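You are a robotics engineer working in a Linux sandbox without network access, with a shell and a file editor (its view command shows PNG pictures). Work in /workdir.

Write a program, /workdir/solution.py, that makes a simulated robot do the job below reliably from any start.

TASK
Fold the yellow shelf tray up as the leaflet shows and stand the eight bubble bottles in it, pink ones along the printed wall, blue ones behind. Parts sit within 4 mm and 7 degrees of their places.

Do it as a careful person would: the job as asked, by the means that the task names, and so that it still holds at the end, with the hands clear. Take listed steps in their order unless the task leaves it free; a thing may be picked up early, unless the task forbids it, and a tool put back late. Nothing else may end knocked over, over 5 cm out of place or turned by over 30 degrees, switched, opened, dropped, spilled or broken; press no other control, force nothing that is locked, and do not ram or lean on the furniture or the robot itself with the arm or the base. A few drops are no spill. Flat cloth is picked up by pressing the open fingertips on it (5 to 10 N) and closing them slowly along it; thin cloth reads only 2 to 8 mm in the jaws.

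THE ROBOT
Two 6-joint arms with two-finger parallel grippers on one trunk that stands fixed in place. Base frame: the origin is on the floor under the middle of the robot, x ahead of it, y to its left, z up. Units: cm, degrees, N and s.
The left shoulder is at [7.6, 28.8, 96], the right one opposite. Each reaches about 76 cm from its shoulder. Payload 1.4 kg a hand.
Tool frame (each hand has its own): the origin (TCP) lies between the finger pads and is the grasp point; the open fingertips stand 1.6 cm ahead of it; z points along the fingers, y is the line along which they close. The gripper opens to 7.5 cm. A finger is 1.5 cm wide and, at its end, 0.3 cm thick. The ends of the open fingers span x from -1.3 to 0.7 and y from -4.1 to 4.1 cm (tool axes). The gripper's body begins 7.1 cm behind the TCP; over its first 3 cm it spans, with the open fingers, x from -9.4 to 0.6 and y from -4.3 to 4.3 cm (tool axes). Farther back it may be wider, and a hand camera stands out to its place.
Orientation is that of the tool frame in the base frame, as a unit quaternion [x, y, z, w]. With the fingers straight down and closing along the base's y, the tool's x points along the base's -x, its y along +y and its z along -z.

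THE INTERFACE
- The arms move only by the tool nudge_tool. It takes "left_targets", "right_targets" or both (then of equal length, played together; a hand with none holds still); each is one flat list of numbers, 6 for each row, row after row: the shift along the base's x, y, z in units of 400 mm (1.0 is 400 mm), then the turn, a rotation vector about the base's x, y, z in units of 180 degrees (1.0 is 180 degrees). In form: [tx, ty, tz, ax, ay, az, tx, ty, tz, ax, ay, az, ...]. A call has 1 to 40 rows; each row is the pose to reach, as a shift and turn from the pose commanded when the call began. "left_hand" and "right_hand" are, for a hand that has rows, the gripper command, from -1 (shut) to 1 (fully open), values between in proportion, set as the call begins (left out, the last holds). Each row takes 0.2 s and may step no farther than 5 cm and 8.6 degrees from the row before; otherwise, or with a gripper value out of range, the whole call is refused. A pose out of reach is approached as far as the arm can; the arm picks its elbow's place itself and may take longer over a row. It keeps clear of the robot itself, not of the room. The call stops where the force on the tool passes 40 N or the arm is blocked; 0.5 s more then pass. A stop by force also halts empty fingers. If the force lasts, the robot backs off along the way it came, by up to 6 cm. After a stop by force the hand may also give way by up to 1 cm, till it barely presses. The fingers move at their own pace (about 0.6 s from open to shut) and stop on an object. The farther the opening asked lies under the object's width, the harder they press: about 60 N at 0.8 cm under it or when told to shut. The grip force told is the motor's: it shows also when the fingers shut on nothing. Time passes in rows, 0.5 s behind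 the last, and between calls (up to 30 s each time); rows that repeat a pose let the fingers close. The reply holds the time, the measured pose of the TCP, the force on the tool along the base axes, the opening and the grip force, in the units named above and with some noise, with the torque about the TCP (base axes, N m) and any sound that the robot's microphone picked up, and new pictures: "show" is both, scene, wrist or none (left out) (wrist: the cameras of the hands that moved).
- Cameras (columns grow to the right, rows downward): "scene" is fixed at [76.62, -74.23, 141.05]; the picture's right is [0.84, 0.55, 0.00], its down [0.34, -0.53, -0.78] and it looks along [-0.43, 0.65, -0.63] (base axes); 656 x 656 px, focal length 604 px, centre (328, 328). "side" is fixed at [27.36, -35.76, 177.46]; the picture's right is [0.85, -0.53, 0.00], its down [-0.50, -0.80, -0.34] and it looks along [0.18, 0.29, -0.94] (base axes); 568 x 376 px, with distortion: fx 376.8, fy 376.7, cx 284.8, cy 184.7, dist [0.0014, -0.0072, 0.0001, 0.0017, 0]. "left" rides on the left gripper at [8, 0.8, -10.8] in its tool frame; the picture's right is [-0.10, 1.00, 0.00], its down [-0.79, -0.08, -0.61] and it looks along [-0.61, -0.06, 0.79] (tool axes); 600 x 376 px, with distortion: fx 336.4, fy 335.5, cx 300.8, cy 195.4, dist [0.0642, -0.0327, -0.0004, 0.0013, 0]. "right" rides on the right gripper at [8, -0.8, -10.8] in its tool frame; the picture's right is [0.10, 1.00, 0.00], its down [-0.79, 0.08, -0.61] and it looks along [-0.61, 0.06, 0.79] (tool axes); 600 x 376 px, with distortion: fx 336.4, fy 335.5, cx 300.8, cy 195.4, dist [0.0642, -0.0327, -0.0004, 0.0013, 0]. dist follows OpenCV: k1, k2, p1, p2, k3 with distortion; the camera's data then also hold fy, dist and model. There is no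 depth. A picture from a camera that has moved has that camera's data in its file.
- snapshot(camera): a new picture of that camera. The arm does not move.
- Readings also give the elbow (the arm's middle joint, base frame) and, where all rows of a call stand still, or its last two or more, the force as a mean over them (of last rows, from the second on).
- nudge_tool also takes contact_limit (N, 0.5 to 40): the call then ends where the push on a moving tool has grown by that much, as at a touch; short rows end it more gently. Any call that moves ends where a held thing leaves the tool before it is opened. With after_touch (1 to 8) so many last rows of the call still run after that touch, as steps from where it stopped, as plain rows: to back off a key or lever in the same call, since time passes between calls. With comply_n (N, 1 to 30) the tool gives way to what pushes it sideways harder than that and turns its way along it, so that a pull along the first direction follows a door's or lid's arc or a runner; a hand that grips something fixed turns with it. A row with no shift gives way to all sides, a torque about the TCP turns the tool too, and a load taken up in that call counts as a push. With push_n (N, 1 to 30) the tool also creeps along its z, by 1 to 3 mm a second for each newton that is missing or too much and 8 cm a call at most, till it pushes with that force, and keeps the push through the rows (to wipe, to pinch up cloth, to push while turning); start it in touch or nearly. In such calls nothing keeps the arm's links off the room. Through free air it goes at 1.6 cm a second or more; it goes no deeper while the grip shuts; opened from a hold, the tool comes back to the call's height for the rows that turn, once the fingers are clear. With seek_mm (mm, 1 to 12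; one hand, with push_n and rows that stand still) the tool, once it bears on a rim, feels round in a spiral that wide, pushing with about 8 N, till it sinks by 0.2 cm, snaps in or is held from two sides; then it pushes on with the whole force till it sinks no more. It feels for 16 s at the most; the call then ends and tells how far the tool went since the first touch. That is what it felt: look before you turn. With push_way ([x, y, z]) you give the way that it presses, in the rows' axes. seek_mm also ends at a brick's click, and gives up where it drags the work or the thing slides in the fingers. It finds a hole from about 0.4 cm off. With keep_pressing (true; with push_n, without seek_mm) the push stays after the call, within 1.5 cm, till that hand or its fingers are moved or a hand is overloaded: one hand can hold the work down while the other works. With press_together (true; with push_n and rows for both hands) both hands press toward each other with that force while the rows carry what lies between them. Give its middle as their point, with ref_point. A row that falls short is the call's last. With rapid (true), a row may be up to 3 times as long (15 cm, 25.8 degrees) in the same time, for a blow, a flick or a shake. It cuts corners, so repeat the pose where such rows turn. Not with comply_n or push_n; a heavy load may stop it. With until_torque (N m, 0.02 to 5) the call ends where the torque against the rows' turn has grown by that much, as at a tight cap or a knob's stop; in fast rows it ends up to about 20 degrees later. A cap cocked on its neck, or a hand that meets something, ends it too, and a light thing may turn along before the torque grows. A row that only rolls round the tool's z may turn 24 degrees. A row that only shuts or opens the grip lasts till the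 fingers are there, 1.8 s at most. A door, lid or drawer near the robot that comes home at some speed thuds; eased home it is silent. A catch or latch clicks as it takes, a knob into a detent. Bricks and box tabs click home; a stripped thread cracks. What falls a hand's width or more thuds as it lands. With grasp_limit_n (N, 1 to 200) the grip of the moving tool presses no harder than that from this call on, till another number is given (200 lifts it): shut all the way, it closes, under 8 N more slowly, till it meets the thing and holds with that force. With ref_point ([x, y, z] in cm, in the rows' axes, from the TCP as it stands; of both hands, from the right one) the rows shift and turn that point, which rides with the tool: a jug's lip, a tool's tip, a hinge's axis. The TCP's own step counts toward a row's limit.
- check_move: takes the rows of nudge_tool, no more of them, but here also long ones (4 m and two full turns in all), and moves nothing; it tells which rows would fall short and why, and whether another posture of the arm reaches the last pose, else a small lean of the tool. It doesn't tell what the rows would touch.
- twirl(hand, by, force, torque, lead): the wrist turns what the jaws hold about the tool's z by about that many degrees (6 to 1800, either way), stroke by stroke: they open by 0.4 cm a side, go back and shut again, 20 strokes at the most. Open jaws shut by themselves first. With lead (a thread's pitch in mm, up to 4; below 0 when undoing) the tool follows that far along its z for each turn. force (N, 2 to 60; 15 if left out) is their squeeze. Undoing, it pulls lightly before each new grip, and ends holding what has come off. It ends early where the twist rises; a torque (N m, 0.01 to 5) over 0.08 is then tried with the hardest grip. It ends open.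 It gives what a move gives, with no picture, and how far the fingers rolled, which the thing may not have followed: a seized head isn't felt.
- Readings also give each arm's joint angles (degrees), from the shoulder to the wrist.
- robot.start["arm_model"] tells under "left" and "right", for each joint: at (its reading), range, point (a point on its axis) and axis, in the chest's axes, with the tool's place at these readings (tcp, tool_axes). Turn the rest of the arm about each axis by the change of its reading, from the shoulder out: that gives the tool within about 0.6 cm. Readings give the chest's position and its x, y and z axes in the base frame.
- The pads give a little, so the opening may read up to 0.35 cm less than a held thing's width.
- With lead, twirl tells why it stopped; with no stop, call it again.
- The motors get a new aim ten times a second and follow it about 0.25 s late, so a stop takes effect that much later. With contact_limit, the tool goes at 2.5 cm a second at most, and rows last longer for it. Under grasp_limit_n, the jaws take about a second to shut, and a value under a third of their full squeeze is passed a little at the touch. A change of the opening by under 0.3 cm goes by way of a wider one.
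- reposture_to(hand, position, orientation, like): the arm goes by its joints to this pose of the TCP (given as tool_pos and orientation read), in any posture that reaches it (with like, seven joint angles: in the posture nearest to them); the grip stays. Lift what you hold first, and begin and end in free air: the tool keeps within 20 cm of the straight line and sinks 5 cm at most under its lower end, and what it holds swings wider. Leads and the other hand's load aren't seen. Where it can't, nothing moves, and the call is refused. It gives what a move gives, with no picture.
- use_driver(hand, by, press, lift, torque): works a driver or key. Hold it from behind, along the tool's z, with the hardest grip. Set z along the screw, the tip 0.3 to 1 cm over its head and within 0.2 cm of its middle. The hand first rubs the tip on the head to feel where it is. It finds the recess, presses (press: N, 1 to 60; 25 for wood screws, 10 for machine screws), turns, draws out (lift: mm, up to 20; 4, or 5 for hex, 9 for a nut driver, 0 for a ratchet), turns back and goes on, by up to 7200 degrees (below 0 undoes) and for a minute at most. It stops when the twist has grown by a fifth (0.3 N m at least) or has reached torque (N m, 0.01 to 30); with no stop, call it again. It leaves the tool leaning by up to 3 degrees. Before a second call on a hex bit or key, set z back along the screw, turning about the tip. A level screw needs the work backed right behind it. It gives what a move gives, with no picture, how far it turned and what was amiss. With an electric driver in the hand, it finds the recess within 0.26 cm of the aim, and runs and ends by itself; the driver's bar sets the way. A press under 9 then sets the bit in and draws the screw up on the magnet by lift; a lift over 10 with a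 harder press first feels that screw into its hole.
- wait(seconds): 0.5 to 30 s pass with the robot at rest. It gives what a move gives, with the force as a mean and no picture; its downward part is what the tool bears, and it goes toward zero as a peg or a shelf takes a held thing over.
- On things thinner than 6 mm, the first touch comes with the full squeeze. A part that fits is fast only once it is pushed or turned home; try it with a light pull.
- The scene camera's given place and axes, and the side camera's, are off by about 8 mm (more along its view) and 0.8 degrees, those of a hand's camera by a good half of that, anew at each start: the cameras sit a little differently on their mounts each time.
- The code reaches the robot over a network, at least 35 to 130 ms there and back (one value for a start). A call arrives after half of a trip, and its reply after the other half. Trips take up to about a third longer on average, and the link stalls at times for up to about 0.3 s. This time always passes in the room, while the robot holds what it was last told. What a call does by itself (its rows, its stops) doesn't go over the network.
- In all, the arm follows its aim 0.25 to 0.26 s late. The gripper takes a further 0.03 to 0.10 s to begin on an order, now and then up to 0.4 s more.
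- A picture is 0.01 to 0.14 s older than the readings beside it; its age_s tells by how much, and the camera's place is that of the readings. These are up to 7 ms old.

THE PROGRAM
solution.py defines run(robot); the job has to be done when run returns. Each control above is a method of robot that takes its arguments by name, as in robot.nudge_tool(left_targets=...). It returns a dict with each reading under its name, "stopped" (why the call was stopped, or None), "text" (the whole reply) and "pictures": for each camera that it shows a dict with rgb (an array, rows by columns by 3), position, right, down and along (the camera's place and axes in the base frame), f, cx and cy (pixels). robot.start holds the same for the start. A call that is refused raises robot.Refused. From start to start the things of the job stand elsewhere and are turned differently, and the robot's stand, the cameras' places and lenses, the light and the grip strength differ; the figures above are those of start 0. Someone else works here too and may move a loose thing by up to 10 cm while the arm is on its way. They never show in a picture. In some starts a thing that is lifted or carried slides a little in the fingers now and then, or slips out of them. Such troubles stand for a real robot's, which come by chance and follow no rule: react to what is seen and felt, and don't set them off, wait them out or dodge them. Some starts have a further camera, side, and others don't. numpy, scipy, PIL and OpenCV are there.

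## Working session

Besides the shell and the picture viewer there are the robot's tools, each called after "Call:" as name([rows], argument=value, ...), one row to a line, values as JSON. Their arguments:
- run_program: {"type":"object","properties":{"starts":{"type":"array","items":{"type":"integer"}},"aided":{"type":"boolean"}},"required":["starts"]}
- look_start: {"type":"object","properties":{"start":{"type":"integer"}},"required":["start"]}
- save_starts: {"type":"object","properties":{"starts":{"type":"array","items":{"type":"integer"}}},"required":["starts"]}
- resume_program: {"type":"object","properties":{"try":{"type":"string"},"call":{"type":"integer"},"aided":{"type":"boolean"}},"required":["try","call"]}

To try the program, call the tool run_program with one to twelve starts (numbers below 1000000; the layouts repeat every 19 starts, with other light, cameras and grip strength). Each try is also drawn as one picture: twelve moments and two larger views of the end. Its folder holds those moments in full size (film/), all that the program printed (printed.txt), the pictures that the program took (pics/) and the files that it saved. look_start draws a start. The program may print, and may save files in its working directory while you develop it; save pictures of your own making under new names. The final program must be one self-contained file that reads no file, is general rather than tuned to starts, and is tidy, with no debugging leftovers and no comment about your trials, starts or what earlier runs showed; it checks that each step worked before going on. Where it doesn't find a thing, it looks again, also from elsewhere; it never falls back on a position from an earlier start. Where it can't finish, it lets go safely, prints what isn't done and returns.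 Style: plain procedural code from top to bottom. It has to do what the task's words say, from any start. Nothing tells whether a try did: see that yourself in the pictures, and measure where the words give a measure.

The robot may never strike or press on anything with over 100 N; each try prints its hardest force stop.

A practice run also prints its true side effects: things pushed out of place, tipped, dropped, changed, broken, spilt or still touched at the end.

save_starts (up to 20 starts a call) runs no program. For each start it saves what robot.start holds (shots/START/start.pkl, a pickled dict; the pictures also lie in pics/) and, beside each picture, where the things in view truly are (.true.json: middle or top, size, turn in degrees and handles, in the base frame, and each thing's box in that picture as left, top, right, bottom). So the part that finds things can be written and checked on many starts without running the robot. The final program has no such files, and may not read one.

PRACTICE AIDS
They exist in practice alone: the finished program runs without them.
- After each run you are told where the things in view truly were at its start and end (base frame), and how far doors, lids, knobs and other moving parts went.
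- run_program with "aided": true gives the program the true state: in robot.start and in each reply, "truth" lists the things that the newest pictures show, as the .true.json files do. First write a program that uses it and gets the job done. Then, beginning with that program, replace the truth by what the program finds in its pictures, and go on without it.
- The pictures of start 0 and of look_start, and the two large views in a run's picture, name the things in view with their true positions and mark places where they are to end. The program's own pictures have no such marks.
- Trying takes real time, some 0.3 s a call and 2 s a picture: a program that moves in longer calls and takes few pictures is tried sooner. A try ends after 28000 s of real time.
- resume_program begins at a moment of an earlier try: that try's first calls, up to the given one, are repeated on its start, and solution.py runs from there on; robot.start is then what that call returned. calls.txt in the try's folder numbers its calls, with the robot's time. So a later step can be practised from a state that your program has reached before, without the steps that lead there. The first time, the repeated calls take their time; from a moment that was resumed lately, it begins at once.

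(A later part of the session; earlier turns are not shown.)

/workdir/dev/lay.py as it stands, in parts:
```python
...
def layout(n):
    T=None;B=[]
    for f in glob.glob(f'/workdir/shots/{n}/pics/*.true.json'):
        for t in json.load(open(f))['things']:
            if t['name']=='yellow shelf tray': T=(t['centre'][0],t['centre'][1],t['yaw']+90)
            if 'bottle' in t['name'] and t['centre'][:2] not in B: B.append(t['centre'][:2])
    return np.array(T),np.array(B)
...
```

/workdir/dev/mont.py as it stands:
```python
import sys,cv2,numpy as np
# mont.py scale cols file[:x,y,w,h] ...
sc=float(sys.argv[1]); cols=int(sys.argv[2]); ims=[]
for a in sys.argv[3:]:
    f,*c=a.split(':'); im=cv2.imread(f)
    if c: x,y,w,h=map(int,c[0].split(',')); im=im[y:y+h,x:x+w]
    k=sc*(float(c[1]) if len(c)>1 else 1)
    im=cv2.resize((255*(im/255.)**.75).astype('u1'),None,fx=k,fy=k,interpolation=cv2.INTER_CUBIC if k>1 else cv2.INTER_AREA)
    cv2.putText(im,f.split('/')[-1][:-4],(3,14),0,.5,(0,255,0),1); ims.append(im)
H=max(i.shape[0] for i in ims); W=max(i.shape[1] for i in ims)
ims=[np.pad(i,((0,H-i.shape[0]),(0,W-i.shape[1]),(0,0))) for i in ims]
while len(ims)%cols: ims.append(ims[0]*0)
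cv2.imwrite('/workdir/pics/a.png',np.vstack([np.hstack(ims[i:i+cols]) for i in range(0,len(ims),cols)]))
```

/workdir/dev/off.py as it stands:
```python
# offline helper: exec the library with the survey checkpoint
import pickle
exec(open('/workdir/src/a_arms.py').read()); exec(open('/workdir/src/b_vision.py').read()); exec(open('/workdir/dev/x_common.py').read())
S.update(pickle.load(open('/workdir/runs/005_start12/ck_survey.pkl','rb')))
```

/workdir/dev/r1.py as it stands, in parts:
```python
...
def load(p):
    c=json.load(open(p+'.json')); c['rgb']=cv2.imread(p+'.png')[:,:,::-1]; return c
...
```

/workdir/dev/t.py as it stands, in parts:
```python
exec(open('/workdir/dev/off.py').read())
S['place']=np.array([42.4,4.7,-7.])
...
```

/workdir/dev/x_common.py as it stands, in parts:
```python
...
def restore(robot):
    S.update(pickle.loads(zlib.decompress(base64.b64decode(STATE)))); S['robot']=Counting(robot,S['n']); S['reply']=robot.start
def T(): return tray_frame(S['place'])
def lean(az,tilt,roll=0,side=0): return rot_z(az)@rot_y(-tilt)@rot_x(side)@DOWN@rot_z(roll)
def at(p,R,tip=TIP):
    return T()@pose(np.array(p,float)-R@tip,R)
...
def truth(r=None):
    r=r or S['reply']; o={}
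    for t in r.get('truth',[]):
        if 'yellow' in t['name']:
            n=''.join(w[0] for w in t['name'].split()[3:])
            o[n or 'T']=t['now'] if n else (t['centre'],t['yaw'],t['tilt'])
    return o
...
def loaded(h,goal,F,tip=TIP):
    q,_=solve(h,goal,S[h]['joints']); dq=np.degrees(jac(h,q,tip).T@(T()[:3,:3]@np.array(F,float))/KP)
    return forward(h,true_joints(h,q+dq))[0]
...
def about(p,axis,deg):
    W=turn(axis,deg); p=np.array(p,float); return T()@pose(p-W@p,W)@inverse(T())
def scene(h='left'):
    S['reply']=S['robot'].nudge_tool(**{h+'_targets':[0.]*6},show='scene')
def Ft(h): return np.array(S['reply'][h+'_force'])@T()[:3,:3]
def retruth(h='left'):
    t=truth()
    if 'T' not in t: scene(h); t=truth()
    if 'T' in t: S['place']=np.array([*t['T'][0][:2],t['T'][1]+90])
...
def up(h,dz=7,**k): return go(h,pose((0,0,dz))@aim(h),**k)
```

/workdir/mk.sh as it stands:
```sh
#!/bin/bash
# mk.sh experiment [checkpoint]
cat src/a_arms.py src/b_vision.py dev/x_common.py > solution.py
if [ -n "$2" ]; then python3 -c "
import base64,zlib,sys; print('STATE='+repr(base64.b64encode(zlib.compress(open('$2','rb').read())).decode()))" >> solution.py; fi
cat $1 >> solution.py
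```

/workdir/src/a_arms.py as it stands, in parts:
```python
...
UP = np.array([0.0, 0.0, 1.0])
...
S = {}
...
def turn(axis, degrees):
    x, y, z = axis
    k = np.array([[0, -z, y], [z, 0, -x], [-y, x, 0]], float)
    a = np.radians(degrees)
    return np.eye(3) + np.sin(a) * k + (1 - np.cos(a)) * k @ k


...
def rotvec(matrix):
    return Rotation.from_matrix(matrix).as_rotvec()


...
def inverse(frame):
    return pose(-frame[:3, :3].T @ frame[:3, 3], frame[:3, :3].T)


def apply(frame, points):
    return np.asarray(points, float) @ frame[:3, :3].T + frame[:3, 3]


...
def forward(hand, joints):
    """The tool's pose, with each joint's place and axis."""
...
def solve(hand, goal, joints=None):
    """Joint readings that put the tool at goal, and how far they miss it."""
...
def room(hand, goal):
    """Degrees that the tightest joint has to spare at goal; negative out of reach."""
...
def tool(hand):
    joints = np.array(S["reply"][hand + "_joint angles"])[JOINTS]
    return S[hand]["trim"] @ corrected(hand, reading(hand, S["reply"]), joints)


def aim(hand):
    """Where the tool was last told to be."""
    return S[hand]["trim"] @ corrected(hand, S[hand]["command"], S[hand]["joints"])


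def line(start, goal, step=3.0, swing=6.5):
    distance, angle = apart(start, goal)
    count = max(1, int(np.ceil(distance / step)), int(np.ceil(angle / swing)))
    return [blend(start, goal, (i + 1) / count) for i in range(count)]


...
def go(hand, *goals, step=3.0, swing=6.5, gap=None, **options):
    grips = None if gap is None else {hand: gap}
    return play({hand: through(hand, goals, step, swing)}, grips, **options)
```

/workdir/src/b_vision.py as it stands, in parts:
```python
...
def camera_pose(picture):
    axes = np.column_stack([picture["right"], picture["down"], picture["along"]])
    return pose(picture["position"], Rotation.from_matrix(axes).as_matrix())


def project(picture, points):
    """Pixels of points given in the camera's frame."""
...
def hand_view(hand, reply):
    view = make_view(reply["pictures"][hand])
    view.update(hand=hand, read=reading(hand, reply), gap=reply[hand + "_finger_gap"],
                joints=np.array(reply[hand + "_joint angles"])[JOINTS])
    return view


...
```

Call:
resume_program(try="005_start12", call=19, aided=true)

```text
start 12: the program crashed; ended at 164 s after 90 calls; force stops 0; side effects: shelf tray is still touched; picture: runs/031_start12/film.png
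truly, at the start (base frame, cm): yellow shelf tray middle [41.3, 5.9, 74.1], turned -96.0 degrees; small bubble bottle middle [30.9, 36.8, 79.9], turned -14.0 degrees; small bubble bottle middle [32.9, -22.4, 79.9], turned -9.0 degrees; small bubble bottle middle [32.3, 43.9, 79.9], turned 5.0 degrees; small bubble bottle middle [36.4, -37.4, 79.9], turned 78.0 degrees; small bubble bottle middle [43.8, -26.0, 79.9], turned 88.0 degrees; small bubble bottle middle [38.5, 32.4, 79.9], turned 24.0 degrees; small bubble bottle middle [57.7, -31.5, 79.9], turned -5.0 degrees; small bubble bottle middle [56.7, 45.2, 79.9], turned 160.0 degrees; yellow shelf tray left front ear middle [35.0, 19.3, 74.1], turned to -0.0 degrees (shut 90.0, open 0.0); yellow shelf tray right front ear middle [32.2, -5.7, 74.1], turned to 0.0 degrees (shut 90.0, open 0.0); yellow shelf tray right inner wall middle [39.2, -12.5, 74.1], turned to -0.0 degrees (shut 90.0, open 0.0); yellow shelf tray right wall top middle [39.5, -9.8, 74.1], turned to -0.0 degrees (shut 90.0, open 0.0); yellow shelf tray left outer wall middle [42.8, 18.9, 74.1], turned to 0.0 degrees (shut 90.0, open 0.0); yellow shelf tray left wall top middle [43.1, 21.6, 74.1], turned to -0.0 degrees (shut 90.0, open 0.0); yellow shelf tray right outer wall middle [39.8, -7.0, 74.1], turned to 0.0 degrees (shut 90.0, open 0.0)
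truly, at the end (base frame, cm): yellow shelf tray middle [42.4, 5.4, 74.2], turned -91.0 degrees; small bubble bottle middle [30.9, 36.8, 79.9], turned -14.0 degrees; small bubble bottle middle [32.9, -22.4, 79.9], turned -9.0 degrees; small bubble bottle middle [32.3, 43.9, 79.9], turned 5.0 degrees; small bubble bottle middle [36.4, -37.4, 79.9], turned 78.0 degrees; small bubble bottle middle [43.8, -26.0, 79.9], turned 88.0 degrees; small bubble bottle middle [38.5, 32.4, 79.9], turned 24.0 degrees; small bubble bottle middle [57.7, -31.5, 79.9], turned -5.0 degrees; small bubble bottle middle [56.7, 45.2, 79.9], turned 160.0 degrees; yellow shelf tray front wall middle [34.4, 5.5, 74.2], turned to 0.6 degrees (shut 90.0, open 0.0); yellow shelf tray back wall middle [50.3, 5.2, 74.2], turned to 0.7 degrees (shut 90.0, open 0.0); yellow shelf tray right back ear middle [49.9, -7.4, 74.2], turned to 0.0 degrees (shut 90.0, open 0.0); yellow shelf tray left front ear middle [34.9, 18.1, 74.2], turned to 0.1 degrees (shut 90.0, open 0.0); yellow shelf tray left outer wall middle [42.6, 18.4, 74.2], turned to 0.6 degrees (shut 90.0, open 0.0); yellow shelf tray right outer wall middle [42.1, -7.6, 74.2], turned to 0.5 degrees (shut 90.0, open 0.0); yellow shelf tray left wall top middle [42.7, 21.1, 74.2], turned to -0.0 degrees (shut 90.0, open 0.0)
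truly, parts that move: yellow shelf tray left front ear turns from 90 (shut) to 0 (open) degrees: -0 at the start, -0 to 0.1 on the way, 0.1 at the end; yellow shelf tray right front ear turns from 90 (shut) to 0 (open) degrees: 0 at the start, 0 to 0 on the way, -0 at the end; yellow shelf tray right inner wall turns from 90 (shut) to 0 (open) degrees: -0 at the start, -0 to -0 on the way, -0 at the end; yellow shelf tray right wall top turns from 90 (shut) to 0 (open) degrees: -0 at the start, -0 to -0 on the way, -0 at the end; yellow shelf tray left outer wall turns from 90 (shut) to 0 (open) degrees: 0 at the start, 0 to 0.9 on the way, 0.6 at the end; yellow shelf tray left wall top turns from 90 (shut) to 0 (open) degrees: -0 at the start, -0 to -0 on the way, -0 at the end; yellow shelf tray right outer wall turns from 90 (shut) to 0 (open) degrees: 0 at the start, 0 to 0.5 on the way, 0.5 at the end; yellow shelf tray left inner wall turns from 90 (shut) to 0 (open) degrees: -0 at the start, -0 to -0 on the way, -0 at the end
[0.6  3.75 1.6 ] [-3.55  0.13 -2.09]
fw push 1 touch [-11.24  -0.23] 9.0 ease -0.13 5.0 pushed [-10.3   -0.17] [-4. -2.  2.] 4.0:0.5/-4 8.0:1.5/-2 16:1.4/-0 ([41.3, 5.9, 74.1], -96.0, 0)
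fw push 2 touch [-11.42  -0.26] 13.0 ease -0.18 8.0 pushed [-10.04  -0.16] [-7. -2.  1.] 4.0:1.6/-5 8.0:2.4/-4 16:1.2/0 ([41.5, 5.8, 74.1], -96.0, 0)
fw push 2 touch [-11.4   -0.25] 8.0 ease -0.15 6.0 pushed [-9.96 -0.18] [-7. -1.  2.] 4.0:0.5/-5 8.0:1.1/-4 16:1.3/0 ([41.6, 5.8, 74.1], -95.0, 0)
fw push 3 touch [-11.44  -0.26] 12.0 ease -0.19 6.0 pushed [-9.86  0.  ] [-11.  -2.   8.] 4.0:4.0/-8 8.0:3.8/-5 16:1.3/-2 ([42.0, 5.6, 74.1], -93.0, 0)
fw push 3 touch [-11.38  -0.24] 11.0 ease -0.18 6.0 pushed [-9.83 -0.  ] [-9. -3.  7.] 4.0:4.2/-8 8.0:4.1/-7 16:1.3/-3 ([42.4, 5.4, 74.1], -91.0, 0)
[ 0.6  -3.75  1.6 ] [ 3.55  0.13 -2.09]
bw push 1 touch [11.25 -0.25] 6.0 ease -0.16 3.0 pushed [10.65 -0.18] [5. 1. 2.] 4.0:0.1/4 8.0:0.9/5 16:1.3/3 ([42.3, 5.5, 74.2], -91.0, 0)
bw push 2 touch [11.2  -0.24] 2.0 ease -0.14 3.0 pushed [10.2  -0.16] [ 7.  1. -0.] 4.0:1.6/6 8.0:1.8/5 16:3.2/6 ([42.3, 5.4, 74.5], -91.0, 3)
bw push 2 touch [11.22 -0.25] 4.0 ease -0.19 4.0 pushed [10.21 -0.1 ] [ 7.  1. -1.] 4.0:1.6/7 8.0:2.0/6 16:3.0/5 ([42.3, 5.4, 74.4], -91.0, 3)
bw push 3 touch [11.15 -0.24] 4.0 ease -0.1 0.0 pushed [10.07  0.12] [10. -0. -0.] 4.0:4.3/8 8.0:4.3/8 16:4.3/11 ([42.3, 5.4, 74.5], -91.0, 4)
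bw push 3 touch [11.19 -0.27] 4.0 ease -0.2 5.0 pushed [9.97 0.06] [ 9. -0.  0.] 4.0:4.0/7 8.0:4.0/5 16:4.0/8 ([42.3, 5.4, 74.5], -91.0, 4)
Traceback (most recent call last):
  File "solution.py", line 634, in run
    up(h); go(h,park(h)); up('left')
    ~~^^^
  File "solution.py", line 613, in up
    def up(h,dz=7,**k): return go(h,pose((0,0,dz))@aim(h),**k)
                               ~~^^^^^^^^^^^^^^^^^^^^^^^^^^^^^
  File "solution.py", line 225, in go
    return play({hand: through(hand, goals, step, swing)}, grips, **options)
  File "solution.py", line 198, in play
    raise Trouble(f"the {hand} arm cannot reach {goal[:3, 3].round(1)}")
<run_path>.Trouble: the right arm cannot reach [50.   1.1 85.1]
```

```bash
cd /workdir && cat >> dev/x_common.py <<'EOF'
MID=np.array([.6,0,1.6])
def cop(h,axis):
    r=S['reply']; F=Ft(h); tq=np.array(r[h+'_torque'])@T()[:3,:3]
    tq=tq-np.cross((inverse(T())@tool(h))[:3,:3]@MID/100,F); return 100*tq@axis/max(F[2],3)
def seat(h,c,R0,axis,d,press,want=(-2.3,.5),mid=-1):
    for i in range(9):
        go(h,loaded(h,at(c,turn(axis,d)@R0,MID),(0,0,-press),MID),step=.4,swing=4,hold=2); x=cop(h,axis)
        if want[0]<x<want[1]: break
        d+=np.clip((x-mid)*.2,-.8,.8)
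    return d
def grip(h): return S['reply'][h+'_finger_gap'],S['reply'][h+'_grasp_force']
EOF
cat > dev/e12.py <<'EOF'
def prise(h,c,out,R0,key,Sq,P,d,g=6.4,steps=(2,4,6,8,10,12,15,18)):
    out=np.array(out,float); axis=np.cross(out,UP); c=np.array([*c,0.])
    go(h,at(c+[0,0,1],turn(axis,d)@R0,MID),gap=g,hold=1)
    d=seat(h,c,R0,axis,d,10)
    go(h,aim(h),gap=0,grasp_limit_n=5,hold=6); o=[grip(h)]
    G=at(c,turn(axis,d)@R0,MID); p=c-out*grip(h)[0]/2
    go(h,loaded(h,about(p,axis,.7)@G,(0,0,-P),MID),step=.3,hold=1)
    go(h,aim(h),gap=0,grasp_limit_n=Sq,hold=6); o.append(grip(h)); o.append(Ft(h).round())
    print(key,'S',Sq,'P',P,*o,end=' | ')
    for th in steps:
        go(h,loaded(h,about(p,axis,th)@G,(0,0,-P),MID),step=1,swing=1.1,hold=2); gg,f=grip(h)
        print(f'{truth().get(key)}/{f:.0f}/{gg}/c{cop(h,axis):.1f}/{Ft(h)[2]:.0f}',end=' ')
        if f<1 or gg<3.5 or truth().get(key,9)<.3*th-.5: break
    print()
    up(h,1.5,gap=g,hold=1); retruth(); return d
def run(robot):
    restore(robot); scene(); h='right'; R=lean(90,25); d=-2
    go(h,at((7.5,-4,6),R,MID))
    for Sq,P in ((7,14),(10,22),(14,28),(18,28),(10,22),(14,28),(5,22),(5,22)): d=prise(h,(7.6,-4),(1,0,0),R,'bw',Sq,P,d-.5)
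EOF
./mk.sh dev/e12.py runs/005_start12/ck_survey.pkl
```

```text
(no output)
```

Call:
resume_program(try="005_start12", call=19, aided=true)

```text
start 12: the program ran to its end; ended at 249 s after 113 calls; force stops 1, the hardest at 40 N; side effects: shelf tray is still touched; shelf tray back is still touched; picture: runs/032_start12/film.png
truly, at the start (base frame, cm): yellow shelf tray middle [41.3, 5.9, 74.1], turned -96.0 degrees; small bubble bottle middle [30.9, 36.8, 79.9], turned -14.0 degrees; small bubble bottle middle [32.9, -22.4, 79.9], turned -9.0 degrees; small bubble bottle middle [32.3, 43.9, 79.9], turned 5.0 degrees; small bubble bottle middle [36.4, -37.4, 79.9], turned 78.0 degrees; small bubble bottle middle [43.8, -26.0, 79.9], turned 88.0 degrees; small bubble bottle middle [38.5, 32.4, 79.9], turned 24.0 degrees; small bubble bottle middle [57.7, -31.5, 79.9], turned -5.0 degrees; small bubble bottle middle [56.7, 45.2, 79.9], turned 160.0 degrees; yellow shelf tray left front ear middle [35.0, 19.3, 74.1], turned to -0.0 degrees (shut 90.0, open 0.0); yellow shelf tray right front ear middle [32.2, -5.7, 74.1], turned to 0.0 degrees (shut 90.0, open 0.0); yellow shelf tray right inner wall middle [39.2, -12.5, 74.1], turned to -0.0 degrees (shut 90.0, open 0.0); yellow shelf tray right wall top middle [39.5, -9.8, 74.1], turned to -0.0 degrees (shut 90.0, open 0.0); yellow shelf tray left outer wall middle [42.8, 18.9, 74.1], turned to 0.0 degrees (shut 90.0, open 0.0); yellow shelf tray left wall top middle [43.1, 21.6, 74.1], turned to -0.0 degrees (shut 90.0, open 0.0); yellow shelf tray right outer wall middle [39.8, -7.0, 74.1], turned to 0.0 degrees (shut 90.0, open 0.0)
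truly, at the end (base frame, cm): yellow shelf tray middle [40.0, 6.3, 74.2], turned -98.0 degrees; small bubble bottle middle [30.9, 36.8, 79.9], turned -14.0 degrees; small bubble bottle middle [32.9, -22.4, 79.9], turned -9.0 degrees; small bubble bottle middle [32.3, 43.9, 79.9], turned 5.0 degrees; small bubble bottle middle [36.4, -37.4, 79.9], turned 78.0 degrees; small bubble bottle middle [43.8, -26.0, 79.9], turned 88.0 degrees; small bubble bottle middle [38.5, 32.4, 79.9], turned 24.0 degrees; small bubble bottle middle [57.7, -31.5, 79.9], turned -5.0 degrees; small bubble bottle middle [56.7, 45.2, 79.9], turned 160.0 degrees; yellow shelf tray back wall middle [47.8, 5.1, 74.5], turned to 8.8 degrees (shut 90.0, open 0.0); yellow shelf tray right back ear middle [45.8, -7.3, 74.5], turned to 0.3 degrees (shut 90.0, open 0.0); yellow shelf tray right outer wall middle [38.1, -6.6, 74.2], turned to 0.7 degrees (shut 90.0, open 0.0); yellow shelf tray right wall top middle [37.7, -9.3, 74.2], turned to -0.0 degrees (shut 90.0, open 0.0); yellow shelf tray right inner wall middle [37.3, -12.0, 74.2], turned to -0.0 degrees (shut 90.0, open 0.0); yellow shelf tray front wall middle [32.2, 7.5, 74.2], turned to -0.0 degrees (shut 90.0, open 0.0); yellow shelf tray right front ear middle [30.5, -5.0, 74.2], turned to 0.0 degrees (shut 90.0, open 0.0)
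truly, parts that move: yellow shelf tray left front ear turns from 90 (shut) to 0 (open) degrees: -0 at the start, -0 to -0 on the way, -0 at the end; yellow shelf tray right front ear turns from 90 (shut) to 0 (open) degrees: 0 at the start, 0 to 0 on the way, 0 at the end; yellow shelf tray right inner wall turns from 90 (shut) to 0 (open) degrees: -0 at the start, -0 to -0 on the way, -0 at the end; yellow shelf tray right wall top turns from 90 (shut) to 0 (open) degrees: -0 at the start, -0 to -0 on the way, -0 at the end; yellow shelf tray left outer wall turns from 90 (shut) to 0 (open) degrees: 0 at the start, 0 to 0 on the way, 0 at the end; yellow shelf tray left wall top turns from 90 (shut) to 0 (open) degrees: -0 at the start, -0 to -0 on the way, -0 at the end; yellow shelf tray right outer wall turns from 90 (shut) to 0 (open) degrees: 0 at the start, 0 to 1.8 on the way, 0.7 at the end; yellow shelf tray left inner wall turns from 90 (shut) to 0 (open) degrees: -0 at the start, -0 to -0 on the way, -0 at the end
bw S 7 P 14 (6.1, 7.3) (6.1, 6.9) [ 2. -0. 16.] | 1.6/6/6.1/c-4.3/16 3.7/6/6.1/c-4.1/18 6.4/5/6.1/c-4.2/18 0.2/0/5.33/c-3.0/19 
bw S 10 P 22 (6.1, 4.1) (6.03, 7.1) [ 0. -1. 23.] | 1.3/6/6.03/c-3.4/22 3.2/6/5.99/c-3.4/23 6.0/6/5.99/c-3.9/23 8.7/11/5.99/c-3.7/25 10.8/10/5.96/c-3.9/25   STOP call 47 stopped in row 4 (right hand): the force on the tool passed its limit at 40 N (the readings are from after the stop); the commanded pose is now the measured one
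0.1/0/4.11/c-2.9/8 
bw S 14 P 28 (6.18, 3.8) (6.1, 13.3) [-0. -2. 30.] | 0.8/13/6.07/c-3.1/30 3.8/13/6.07/c-3.2/29 6.2/12/6.07/c-3.8/28 8.6/12/6.07/c-3.8/30 10.9/11/6.07/c-4.0/30 12.7/10/6.03/c-4.1/32 0.1/0/4.59/c-1.8/32 
bw S 18 P 28 (6.1, 4.4) (6.1, 15.2) [ 1. -3. 30.] | 1.3/15/6.1/c-3.1/29 3.6/15/6.07/c-3.3/30 6.2/14/6.07/c-3.5/30 8.6/16/6.07/c-3.3/30 11.0/16/6.03/c-3.8/32 13.6/15/6.03/c-3.9/32 17.5/15/5.96/c-3.8/33 20.2/12/5.14/c-3.0/29 
bw S 10 P 22 (6.22, 4.7) (6.1, 6.3) [ 2. -1. 28.] | 6.2/7/6.07/c-3.2/28 8.3/6/6.07/c-3.3/28 11.2/10/6.07/c-3.5/28 13.4/11/6.03/c-3.7/28 16.0/9/6.03/c-3.9/28 18.5/8/5.99/c-4.0/28 22.7/6/5.99/c-4.2/28 26.7/11/5.92/c-3.8/29 
bw S 14 P 28 (6.22, 4.3) (5.22, 16.5) [ 3. -3. 30.] | 10.6/16/5.22/c-2.6/29 13.0/16/5.22/c-2.5/29 14.9/15/5.22/c-2.6/31 17.1/14/5.22/c-3.1/30 19.1/14/5.18/c-3.2/31 21.5/13/5.18/c-3.2/32 24.4/12/5.14/c-3.2/33 28.1/11/5.14/c-3.3/33 
bw S 5 P 22 (6.22, 4.9) (6.22, 5.2) [ 2. -2. 29.] | 10.1/5/6.22/c-3.2/28 12.5/4/6.18/c-3.3/29 15.3/3/6.18/c-3.4/27 15.7/12/5.62/c-2.8/27 12.4/10/4.77/c-2.3/27 9.2/0/2.74/c-1.5/28 
bw S 5 P 22 (5.74, 5.8) (5.74, 5.5) [ 1. -3. 27.] | 10.5/5/5.74/c-3.1/27 12.7/5/5.74/c-3.1/28 15.2/4/5.7/c-3.3/28 17.8/4/5.7/c-3.4/28 16.1/11/5.07/c-2.8/28 8.9/0/3.77/c-1.9/27
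```

```bash
cd /workdir && cat > dev/rectall.py <<'EOF'
exec(open('/workdir/dev/off.py').read())
import sys; sys.path.insert(0,'/workdir/dev'); from lay import layout
ims=[]; k=2.6
xs,ys=np.arange(85,0,-1/k),np.arange(62,-62,-1/k)
for n in range(19):
    st=pickle.load(open(f'/workdir/shots/{n}/start.pkl','rb')); p=st['pictures']['scene']
    g=np.stack([*np.meshgrid(xs,ys,indexing='ij'),np.full((len(xs),len(ys)),74.)],-1)
    px=project(p,apply(inverse(camera_pose(p)),g)).astype('f4')
    im=cv2.remap(p['rgb'],px[...,0],px[...,1],cv2.INTER_LINEAR); im=np.ascontiguousarray((255*(im/255.)**.7).astype('u1')[...,::-1])
    P=lambda x,y:(int((62-y)*k),int((85-x)*k))
    for x in (20,30,40): cv2.line(im,P(x,62),P(x,-62),(0,0,0),1)
    cv2.line(im,P(0,0),P(85,0),(0,0,0),1)
    for b in layout(n)[1]: cv2.circle(im,P(*b),int(2.15*k),(0,255,0),1)
    cv2.putText(im,str(n),(3,16),0,.6,(0,255,0),2); ims.append(im)
ims.append(ims[0]*0)
cv2.imwrite('/workdir/pics/a.png',np.vstack([np.hstack(ims[i:i+4]) for i in range(0,20,4)]))
EOF
python3 dev/rectall.py
```

```text
(no output)
```

View /workdir/pics/a.png

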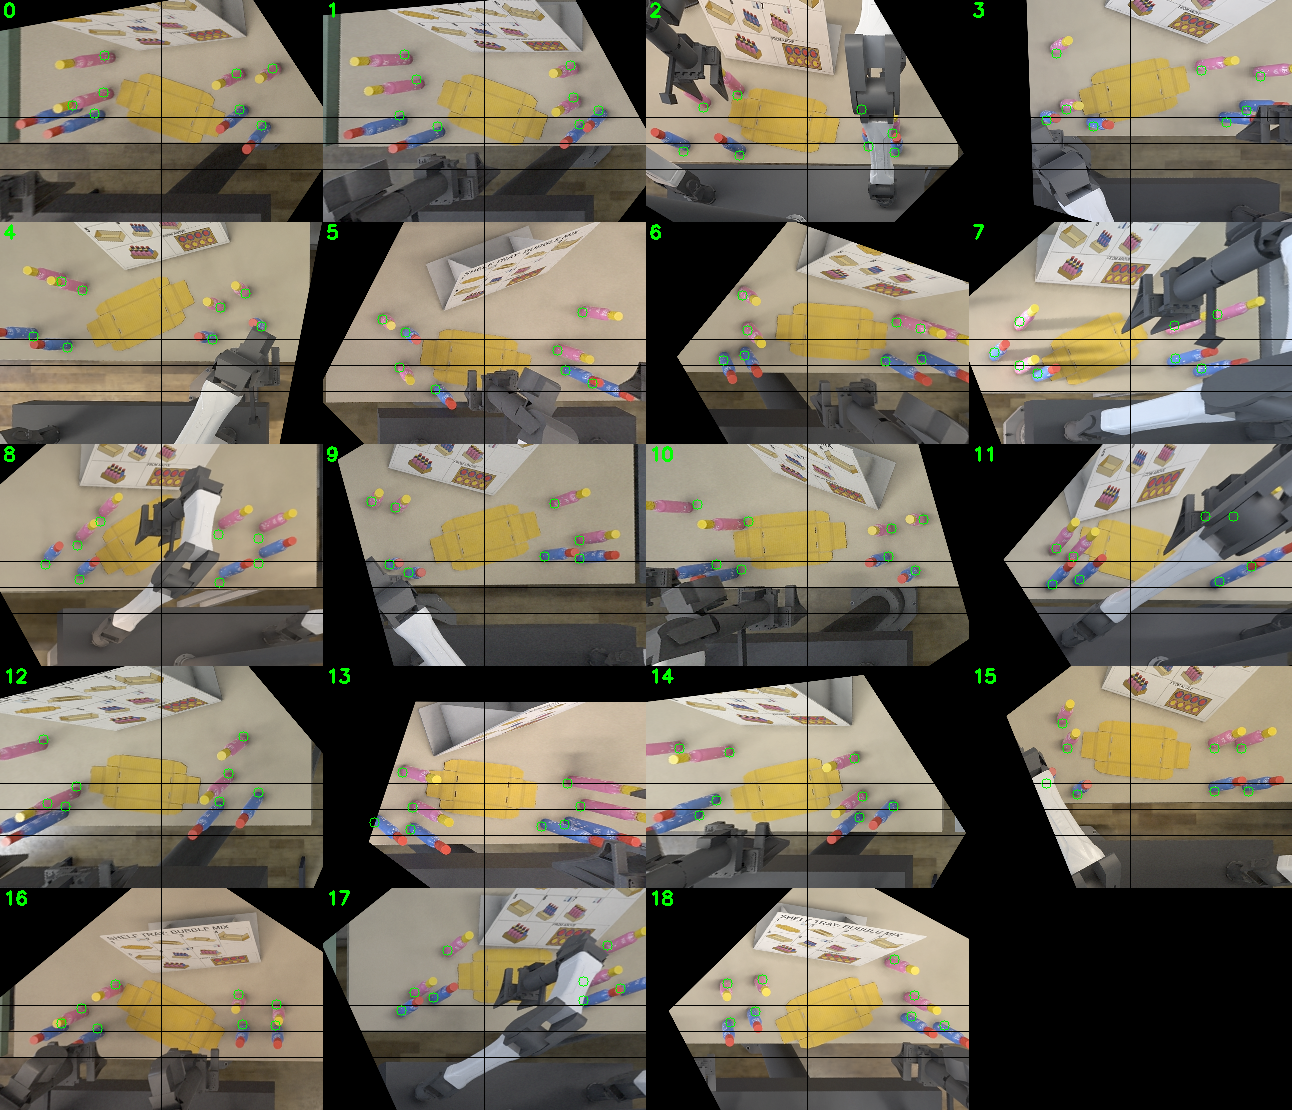

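```bash
cd /workdir && ls runs/029_start12/film runs/028_start12/pics | head -40; python3 dev/mont.py 1.6 2 $(ls runs/029_start12/film/*.png | sed -n '3p'):200,60,380,400 $(ls runs/032_start12/film/*.png | sed -n '9p'):200,60,380,400
```

```text
runs/028_start12/pics:
121_scene.json
121_scene.png
122_scene.json
122_scene.png
130_scene.json
130_scene.png
131_scene.json
131_scene.png

runs/029_start12/film:
00_185s.png
01_198s.png
02_206s.png
03_219s.png
04_239s.png
05_273s.png
06_342s.png
07_375s.png
08_409s.png
09_432s.png
10_497s.png
11_497s.png
```

View /workdir/pics/a.png

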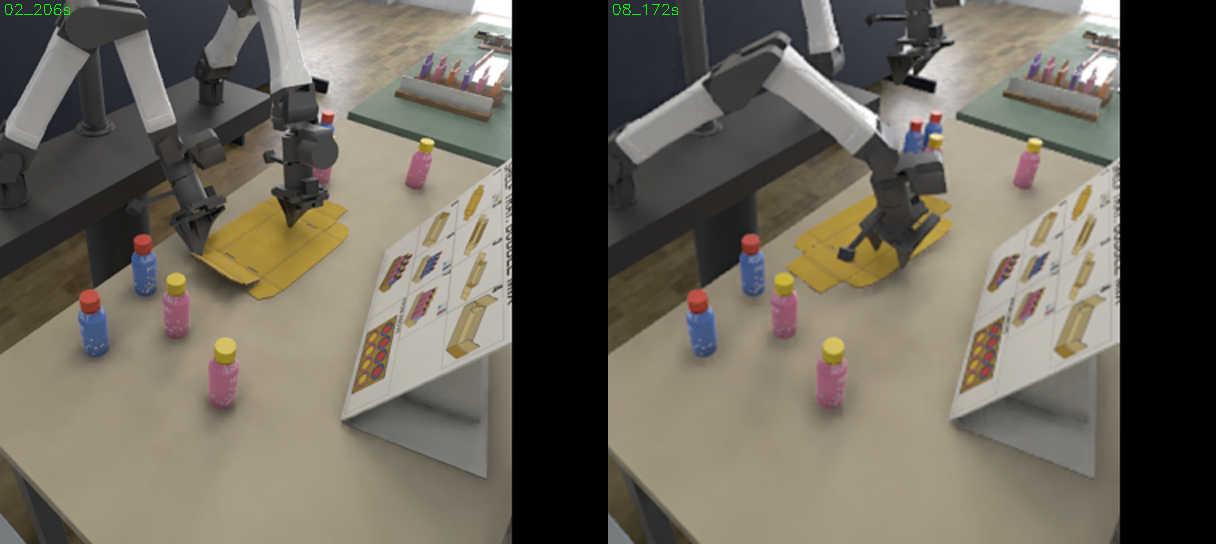

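```bash
cd /workdir && cat >> dev/x_common.py <<'EOF'
def check2(paths):
    kw={}
    for h,goals in paths.items():
        base=S[h]['command']; rows=[]; j=S[h]['joints']
        for g in goals:
            j,miss=solve(h,g,j); row=forward(h,j)[0]
            rows+=[float(v) for v in np.r_[(row[:3,3]-base[:3,3])/40,rotvec(row[:3,:3]@base[:3,:3].T)/np.pi]]
        kw[h+'_targets']=rows
    return S['robot'].r.check_move(**kw)
EOF
cat > dev/e13.py <<'EOF'
def run(robot):
    restore(robot); S['place']=np.array([41,0,0.])
    L=lean(0,15,0,0); ds=np.arange(20,-1,-2.)
    r=check2({'left':[at((0,d/2,.3),L) for d in ds],'right':[at((0,-d/2,.3),L) for d in ds]})
    print(r['text']); print({k:v for k,v in r.items() if k not in('text','pictures')})
    print(lean(0,0,0,20)[:,2])
EOF
./mk.sh dev/e13.py runs/005_start12/ck_survey.pkl
```

```text
(no output)
```

Call:
resume_program(try="005_start12", call=19)

```text
start 12: the program ran to its end; ended at 32 s after 1 calls; force stops 0; side effects: none; picture: runs/033_start12/film.png
truly, at the start (base frame, cm): yellow shelf tray middle [41.3, 5.9, 74.1], turned -96.0 degrees; small bubble bottle middle [30.9, 36.8, 79.9], turned -14.0 degrees; small bubble bottle middle [32.9, -22.4, 79.9], turned -9.0 degrees; small bubble bottle middle [32.3, 43.9, 79.9], turned 5.0 degrees; small bubble bottle middle [36.4, -37.4, 79.9], turned 78.0 degrees; small bubble bottle middle [43.8, -26.0, 79.9], turned 88.0 degrees; small bubble bottle middle [38.5, 32.4, 79.9], turned 24.0 degrees; small bubble bottle middle [57.7, -31.5, 79.9], turned -5.0 degrees; small bubble bottle middle [56.7, 45.2, 79.9], turned 160.0 degrees; yellow shelf tray left front ear middle [35.0, 19.3, 74.1], turned to -0.0 degrees (shut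 90.0, open 0.0); yellow shelf tray right front ear middle [32.2, -5.7, 74.1], turned to 0.0 degrees (shut 90.0, open 0.0); yellow shelf tray right inner wall middle [39.2, -12.5, 74.1], turned to -0.0 degrees (shut 90.0, open 0.0); yellow shelf tray right wall top middle [39.5, -9.8, 74.1], turned to -0.0 degrees (shut 90.0, open 0.0); yellow shelf tray left outer wall middle [42.8, 18.9, 74.1], turned to 0.0 degrees (shut 90.0, open 0.0); yellow shelf tray left wall top middle [43.1, 21.6, 74.1], turned to -0.0 degrees (shut 90.0, open 0.0); yellow shelf tray right outer wall middle [39.8, -7.0, 74.1], turned to 0.0 degrees (shut 90.0, open 0.0)
truly, at the end (base frame, cm): yellow shelf tray middle [41.3, 5.9, 74.1], turned -96.0 degrees; small bubble bottle middle [30.9, 36.8, 79.9], turned -14.0 degrees; small bubble bottle middle [32.9, -22.4, 79.9], turned -9.0 degrees; small bubble bottle middle [32.3, 43.9, 79.9], turned 5.0 degrees; small bubble bottle middle [36.4, -37.4, 79.9], turned 78.0 degrees; small bubble bottle middle [43.8, -26.0, 79.9], turned 88.0 degrees; small bubble bottle middle [38.5, 32.4, 79.9], turned 24.0 degrees; small bubble bottle middle [57.7, -31.5, 79.9], turned -5.0 degrees; small bubble bottle middle [56.7, 45.2, 79.9], turned 160.0 degrees; yellow shelf tray left front ear middle [35.0, 19.3, 74.1], turned to -0.0 degrees (shut 90.0, open 0.0); yellow shelf tray left inner wall middle [43.4, 24.3, 74.1], turned to -0.0 degrees (shut 90.0, open 0.0); yellow shelf tray left wall top middle [43.1, 21.6, 74.1], turned to -0.0 degrees (shut 90.0, open 0.0); yellow shelf tray left outer wall middle [42.8, 18.9, 74.1], turned to 0.0 degrees (shut 90.0, open 0.0); yellow shelf tray right inner wall middle [39.2, -12.5, 74.1], turned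 to -0.0 degrees (shut 90.0, open 0.0); yellow shelf tray front wall middle [33.4, 6.8, 74.1], turned to -0.0 degrees (shut 90.0, open 0.0); yellow shelf tray left back ear middle [50.4, 17.5, 74.1], turned to 0.0 degrees (shut 90.0, open 0.0)
truly, parts that move: yellow shelf tray left front ear turns from 90 (shut) to 0 (open) degrees: -0 at the start, -0 to -0 on the way, -0 at the end; yellow shelf tray right front ear turns from 90 (shut) to 0 (open) degrees: 0 at the start, 0 to 0 on the way, 0 at the end; yellow shelf tray right inner wall turns from 90 (shut) to 0 (open) degrees: -0 at the start, -0 to -0 on the way, -0 at the end; yellow shelf tray right wall top turns from 90 (shut) to 0 (open) degrees: -0 at the start, -0 to -0 on the way, -0 at the end; yellow shelf tray left outer wall turns from 90 (shut) to 0 (open) degrees: 0 at the start, 0 to 0 on the way, 0 at the end; yellow shelf tray left wall top turns from 90 (shut) to 0 (open) degrees: -0 at the start, -0 to -0 on the way, -0 at the end; yellow shelf tray right outer wall turns from 90 (shut) to 0 (open) degrees: 0 at the start, 0 to 0 on the way, 0 at the end; yellow shelf tray left inner wall turns from 90 (shut) to 0 (open) degrees: -0 at the start, -0 to -0 on the way, -0 at the end
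left hand would fall short: row 4, 5, 6 (row 4: the arm would meet the other arm; short by 0.5 cm and 0.0 degrees; another posture of the arm reaches the last pose)
right hand would fall short: row 5, 6 (row 5: the arm would meet the other arm; short by 1.0 cm and 0.0 degrees; another posture of the arm reaches the last pose)
{'stopped': None, 'left hand would fall short': 'row 4, 5, 6 (row 4: the arm would meet the other arm; short by 0.5 cm and 0.0 degrees; another posture of the arm reaches the last pose)', 'right hand would fall short': 'row 5, 6 (row 5: the arm would meet the other arm; short by 1.0 cm and 0.0 degrees; another posture of the arm reaches the last pose)'}
[ 0.    0.34 -0.94]
```

```bash
cd /workdir && cat > dev/e13.py <<'EOF'
import re
def mind(L,R,dx=0,z=.3):
    ds=np.arange(20,-11,-1.)
    r=check2({'left':[at((-dx/2,d/2,.3),L) for d in ds],'right':[at((dx/2,-d/2,z),R) for d in ds]})
    m=re.findall(r'\(row (\d+): ([^;]*)',r['text'])
    if not m: return 'ok'
    k,w=min((int(a),b) for a,b in m); return f"{ds[k-1]:.0f}{'' if 'other' in w else '*'+w[-6:]}"
def run(robot):
    restore(robot); S['place']=np.array([41,0,0.])
    for name,f in (('az0 t15',lambda s,a:lean(0,15,0,s*a)),('az90',lambda s,a:lean(90*s,a)),('az45',lambda s,a:lean(45*s,a+8)),('az60',lambda s,a:lean(60*s,a+4))):
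        for a in (10,20,30,40):
            print(name,a,[mind(f(-1,a),f(1,a),dx) for dx in (0,4,8,12)],round(room('right',at((0,-3,.3),f(1,a)))))
    for a in (20,30,40): print('L az0 / R az90',a,[mind(lean(0,15,0,-a),lean(90,a),dx) for dx in (-8,-4,0,4,8)])
EOF
./mk.sh dev/e13.py runs/005_start12/ck_survey.pkl
```

```text
(no output)
```

Call:
resume_program(try="005_start12", call=19)

```text
start 12: the program ran to its end; ended at 39 s after 79 calls; force stops 0; side effects: none; picture: runs/034_start12/film.png
truly, at the start (base frame, cm): yellow shelf tray middle [41.3, 5.9, 74.1], turned -96.0 degrees; small bubble bottle middle [30.9, 36.8, 79.9], turned -14.0 degrees; small bubble bottle middle [32.9, -22.4, 79.9], turned -9.0 degrees; small bubble bottle middle [32.3, 43.9, 79.9], turned 5.0 degrees; small bubble bottle middle [36.4, -37.4, 79.9], turned 78.0 degrees; small bubble bottle middle [43.8, -26.0, 79.9], turned 88.0 degrees; small bubble bottle middle [38.5, 32.4, 79.9], turned 24.0 degrees; small bubble bottle middle [57.7, -31.5, 79.9], turned -5.0 degrees; small bubble bottle middle [56.7, 45.2, 79.9], turned 160.0 degrees; yellow shelf tray left front ear middle [35.0, 19.3, 74.1], turned to -0.0 degrees (shut 90.0, open 0.0); yellow shelf tray right front ear middle [32.2, -5.7, 74.1], turned to 0.0 degrees (shut 90.0, open 0.0); yellow shelf tray right inner wall middle [39.2, -12.5, 74.1], turned to -0.0 degrees (shut 90.0, open 0.0); yellow shelf tray right wall top middle [39.5, -9.8, 74.1], turned to -0.0 degrees (shut 90.0, open 0.0); yellow shelf tray left outer wall middle [42.8, 18.9, 74.1], turned to 0.0 degrees (shut 90.0, open 0.0); yellow shelf tray left wall top middle [43.1, 21.6, 74.1], turned to -0.0 degrees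 (shut 90.0, open 0.0); yellow shelf tray right outer wall middle [39.8, -7.0, 74.1], turned to 0.0 degrees (shut 90.0, open 0.0)
truly, at the end (base frame, cm): yellow shelf tray middle [41.3, 5.9, 74.1], turned -96.0 degrees; small bubble bottle middle [30.9, 36.8, 79.9], turned -14.0 degrees; small bubble bottle middle [32.9, -22.4, 79.9], turned -9.0 degrees; small bubble bottle middle [32.3, 43.9, 79.9], turned 5.0 degrees; small bubble bottle middle [36.4, -37.4, 79.9], turned 78.0 degrees; small bubble bottle middle [43.8, -26.0, 79.9], turned 88.0 degrees; small bubble bottle middle [38.5, 32.4, 79.9], turned 24.0 degrees; small bubble bottle middle [57.7, -31.5, 79.9], turned -5.0 degrees; small bubble bottle middle [56.7, 45.2, 79.9], turned 160.0 degrees; yellow shelf tray left front ear middle [35.0, 19.3, 74.1], turned to -0.0 degrees (shut 90.0, open 0.0); yellow shelf tray left inner wall middle [43.4, 24.3, 74.1], turned to -0.0 degrees (shut 90.0, open 0.0); yellow shelf tray left wall top middle [43.1, 21.6, 74.1], turned to -0.0 degrees (shut 90.0, open 0.0); yellow shelf tray left outer wall middle [42.8, 18.9, 74.1], turned to 0.0 degrees (shut 90.0, open 0.0); yellow shelf tray right inner wall middle [39.2, -12.5, 74.1], turned to -0.0 degrees (shut 90.0, open 0.0); yellow shelf tray front wall middle [33.4, 6.8, 74.1], turned to -0.0 degrees (shut 90.0, open 0.0); yellow shelf tray right wall top middle [39.5, -9.8, 74.1], turned to -0.0 degrees (shut 90.0, open 0.0)
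truly, parts that move: yellow shelf tray left front ear turns from 90 (shut) to 0 (open) degrees: -0 at the start, -0 to -0 on the way, -0 at the end; yellow shelf tray right front ear turns from 90 (shut) to 0 (open) degrees: 0 at the start, 0 to 0 on the way, 0 at the end; yellow shelf tray right inner wall turns from 90 (shut) to 0 (open) degrees: -0 at the start, -0 to -0 on the way, -0 at the end; yellow shelf tray right wall top turns from 90 (shut) to 0 (open) degrees: -0 at the start, -0 to -0 on the way, -0 at the end; yellow shelf tray left outer wall turns from 90 (shut) to 0 (open) degrees: 0 at the start, 0 to 0 on the way, 0 at the end; yellow shelf tray left wall top turns from 90 (shut) to 0 (open) degrees: -0 at the start, -0 to -0 on the way, -0 at the end; yellow shelf tray right outer wall turns from 90 (shut) to 0 (open) degrees: 0 at the start, 0 to 0 on the way, 0 at the end; yellow shelf tray left inner wall turns from 90 (shut) to 0 (open) degrees: -0 at the start, -0 to -0 on the way, -0 at the end
az0 t15 10 ['ok', 'ok', 'ok', 'ok'] 64
az0 t15 20 ['1', 'ok', 'ok', 'ok'] 71
az0 t15 30 ['-5', 'ok', 'ok', 'ok'] 66
az0 t15 40 ['-9', '-8', 'ok', 'ok'] 58
az90 10 ['ok', 'ok', 'ok', 'ok'] 44
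az90 20 ['11', '8', 'ok', '1'] 55
az90 30 ['ok', 'ok', 'ok', 'ok'] 64
az90 40 ['-2', 'ok', '-6', 'ok'] 54
az45 10 ['ok', '10', 'ok', 'ok'] 62
az45 20 ['8', 'ok', '4', 'ok'] 67
az45 30 ['ok', 'ok', 'ok', 'ok'] 54
az45 40 ['ok', '1', '-4', '-7'] 44
az60 10 ['ok', '12', 'ok', 'ok'] 54
az60 20 ['9', 'ok', 'ok', 'ok'] 71
az60 30 ['ok', 'ok', 'ok', 'ok'] 61
az60 40 ['ok', 'ok', 'ok', '-9'] 51
L az0 / R az90 20 ['ok', '4', '6', 'ok', 'ok']
L az0 / R az90 30 ['ok', 'ok', 'ok', 'ok', 'ok']
L az0 / R az90 40 ['ok', 'ok', 'ok', 'ok', 'ok']
```

```bash
cd /workdir && python3 - <<'EOF'
s=open('dev/e13.py').read()
s=s.replace("""    m=re.findall(r'\\(row (\\d+): ([^;]*)',r['text'])
    if not m: return 'ok'
""","""    m=re.findall(r'short: row (\\d+)([^;]*)',r['text'])
    if not m:
        if not S.get('said'): print(r['text']); S['said']=1
        return 'ok'
""")
open('dev/e13.py','w').write(s)
EOF
./mk.sh dev/e13.py runs/005_start12/ck_survey.pkl
```

```text
(no output)
```

Call:
resume_program(try="005_start12", call=19)

```text
start 12: the program ran to its end; ended at 39 s after 79 calls; force stops 0; side effects: none; picture: runs/035_start12/film.png
truly, at the start (base frame, cm): yellow shelf tray middle [41.3, 5.9, 74.1], turned -96.0 degrees; small bubble bottle middle [30.9, 36.8, 79.9], turned -14.0 degrees; small bubble bottle middle [32.9, -22.4, 79.9], turned -9.0 degrees; small bubble bottle middle [32.3, 43.9, 79.9], turned 5.0 degrees; small bubble bottle middle [36.4, -37.4, 79.9], turned 78.0 degrees; small bubble bottle middle [43.8, -26.0, 79.9], turned 88.0 degrees; small bubble bottle middle [38.5, 32.4, 79.9], turned 24.0 degrees; small bubble bottle middle [57.7, -31.5, 79.9], turned -5.0 degrees; small bubble bottle middle [56.7, 45.2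, 79.9], turned 160.0 degrees; yellow shelf tray left front ear middle [35.0, 19.3, 74.1], turned to -0.0 degrees (shut 90.0, open 0.0); yellow shelf tray right front ear middle [32.2, -5.7, 74.1], turned to 0.0 degrees (shut 90.0, open 0.0); yellow shelf tray right inner wall middle [39.2, -12.5, 74.1], turned to -0.0 degrees (shut 90.0, open 0.0); yellow shelf tray right wall top middle [39.5, -9.8, 74.1], turned to -0.0 degrees (shut 90.0, open 0.0); yellow shelf tray left outer wall middle [42.8, 18.9, 74.1], turned to 0.0 degrees (shut 90.0, open 0.0); yellow shelf tray left wall top middle [43.1, 21.6, 74.1], turned to -0.0 degrees (shut 90.0, open 0.0); yellow shelf tray right outer wall middle [39.8, -7.0, 74.1], turned to 0.0 degrees (shut 90.0, open 0.0)
truly, at the end (base frame, cm): yellow shelf tray middle [41.3, 5.9, 74.1], turned -96.0 degrees; small bubble bottle middle [30.9, 36.8, 79.9], turned -14.0 degrees; small bubble bottle middle [32.9, -22.4, 79.9], turned -9.0 degrees; small bubble bottle middle [32.3, 43.9, 79.9], turned 5.0 degrees; small bubble bottle middle [36.4, -37.4, 79.9], turned 78.0 degrees; small bubble bottle middle [43.8, -26.0, 79.9], turned 88.0 degrees; small bubble bottle middle [38.5, 32.4, 79.9], turned 24.0 degrees; small bubble bottle middle [57.7, -31.5, 79.9], turned -5.0 degrees; small bubble bottle middle [56.7, 45.2, 79.9], turned 160.0 degrees; yellow shelf tray left front ear middle [35.0, 19.3, 74.1], turned to -0.0 degrees (shut 90.0, open 0.0); yellow shelf tray left inner wall middle [43.4, 24.3, 74.1], turned to -0.0 degrees (shut 90.0, open 0.0); yellow shelf tray left wall top middle [43.1, 21.6, 74.1], turned to -0.0 degrees (shut 90.0, open 0.0); yellow shelf tray left outer wall middle [42.8, 18.9, 74.1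], turned to 0.0 degrees (shut 90.0, open 0.0); yellow shelf tray right inner wall middle [39.2, -12.5, 74.1], turned to -0.0 degrees (shut 90.0, open 0.0); yellow shelf tray front wall middle [33.4, 6.8, 74.1], turned to -0.0 degrees (shut 90.0, open 0.0); yellow shelf tray right wall top middle [39.5, -9.8, 74.1], turned to -0.0 degrees (shut 90.0, open 0.0)
truly, parts that move: yellow shelf tray left front ear turns from 90 (shut) to 0 (open) degrees: -0 at the start, -0 to -0 on the way, -0 at the end; yellow shelf tray right front ear turns from 90 (shut) to 0 (open) degrees: 0 at the start, 0 to 0 on the way, 0 at the end; yellow shelf tray right inner wall turns from 90 (shut) to 0 (open) degrees: -0 at the start, -0 to -0 on the way, -0 at the end; yellow shelf tray right wall top turns from 90 (shut) to 0 (open) degrees: -0 at the start, -0 to -0 on the way, -0 at the end; yellow shelf tray left outer wall turns from 90 (shut) to 0 (open) degrees: 0 at the start, 0 to 0 on the way, 0 at the end; yellow shelf tray left wall top turns from 90 (shut) to 0 (open) degrees: -0 at the start, -0 to -0 on the way, -0 at the end; yellow shelf tray right outer wall turns from 90 (shut) to 0 (open) degrees: 0 at the start, 0 to 0 on the way, 0 at the end; yellow shelf tray left inner wall turns from 90 (shut) to 0 (open) degrees: -0 at the start, -0 to -0 on the way, -0 at the end
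every row is in reach
az0 t15 10 ['ok', 'ok', 'ok', 'ok'] 64
az0 t15 20 ['1', 'ok', 'ok', 'ok'] 71
az0 t15 30 ['-5', 'ok', 'ok', 'ok'] 66
az0 t15 40 ['-9', '-8', 'ok', 'ok'] 58
az90 10 ['ok', 'ok', 'ok', 'ok'] 44
az90 20 ['11', '8', 'ok', '1'] 55
az90 30 ['ok', 'ok', 'ok', 'ok'] 64
az90 40 ['-2', 'ok', '-6', 'ok'] 54
az45 10 ['ok', '10', 'ok', 'ok'] 62
az45 20 ['8', 'ok', '4', 'ok'] 67
az45 30 ['ok', 'ok', 'ok', 'ok'] 54
az45 40 ['ok', '1', '-4', '-7'] 44
az60 10 ['ok', '12', 'ok', 'ok'] 54
az60 20 ['9', 'ok', 'ok', 'ok'] 71
az60 30 ['ok', 'ok', 'ok', 'ok'] 61
az60 40 ['ok', 'ok', 'ok', '-9'] 51
L az0 / R az90 20 ['ok', '4', '6', 'ok', 'ok']
L az0 / R az90 30 ['ok', 'ok', 'ok', 'ok', 'ok']
L az0 / R az90 40 ['ok', 'ok', 'ok', 'ok', 'ok']
```

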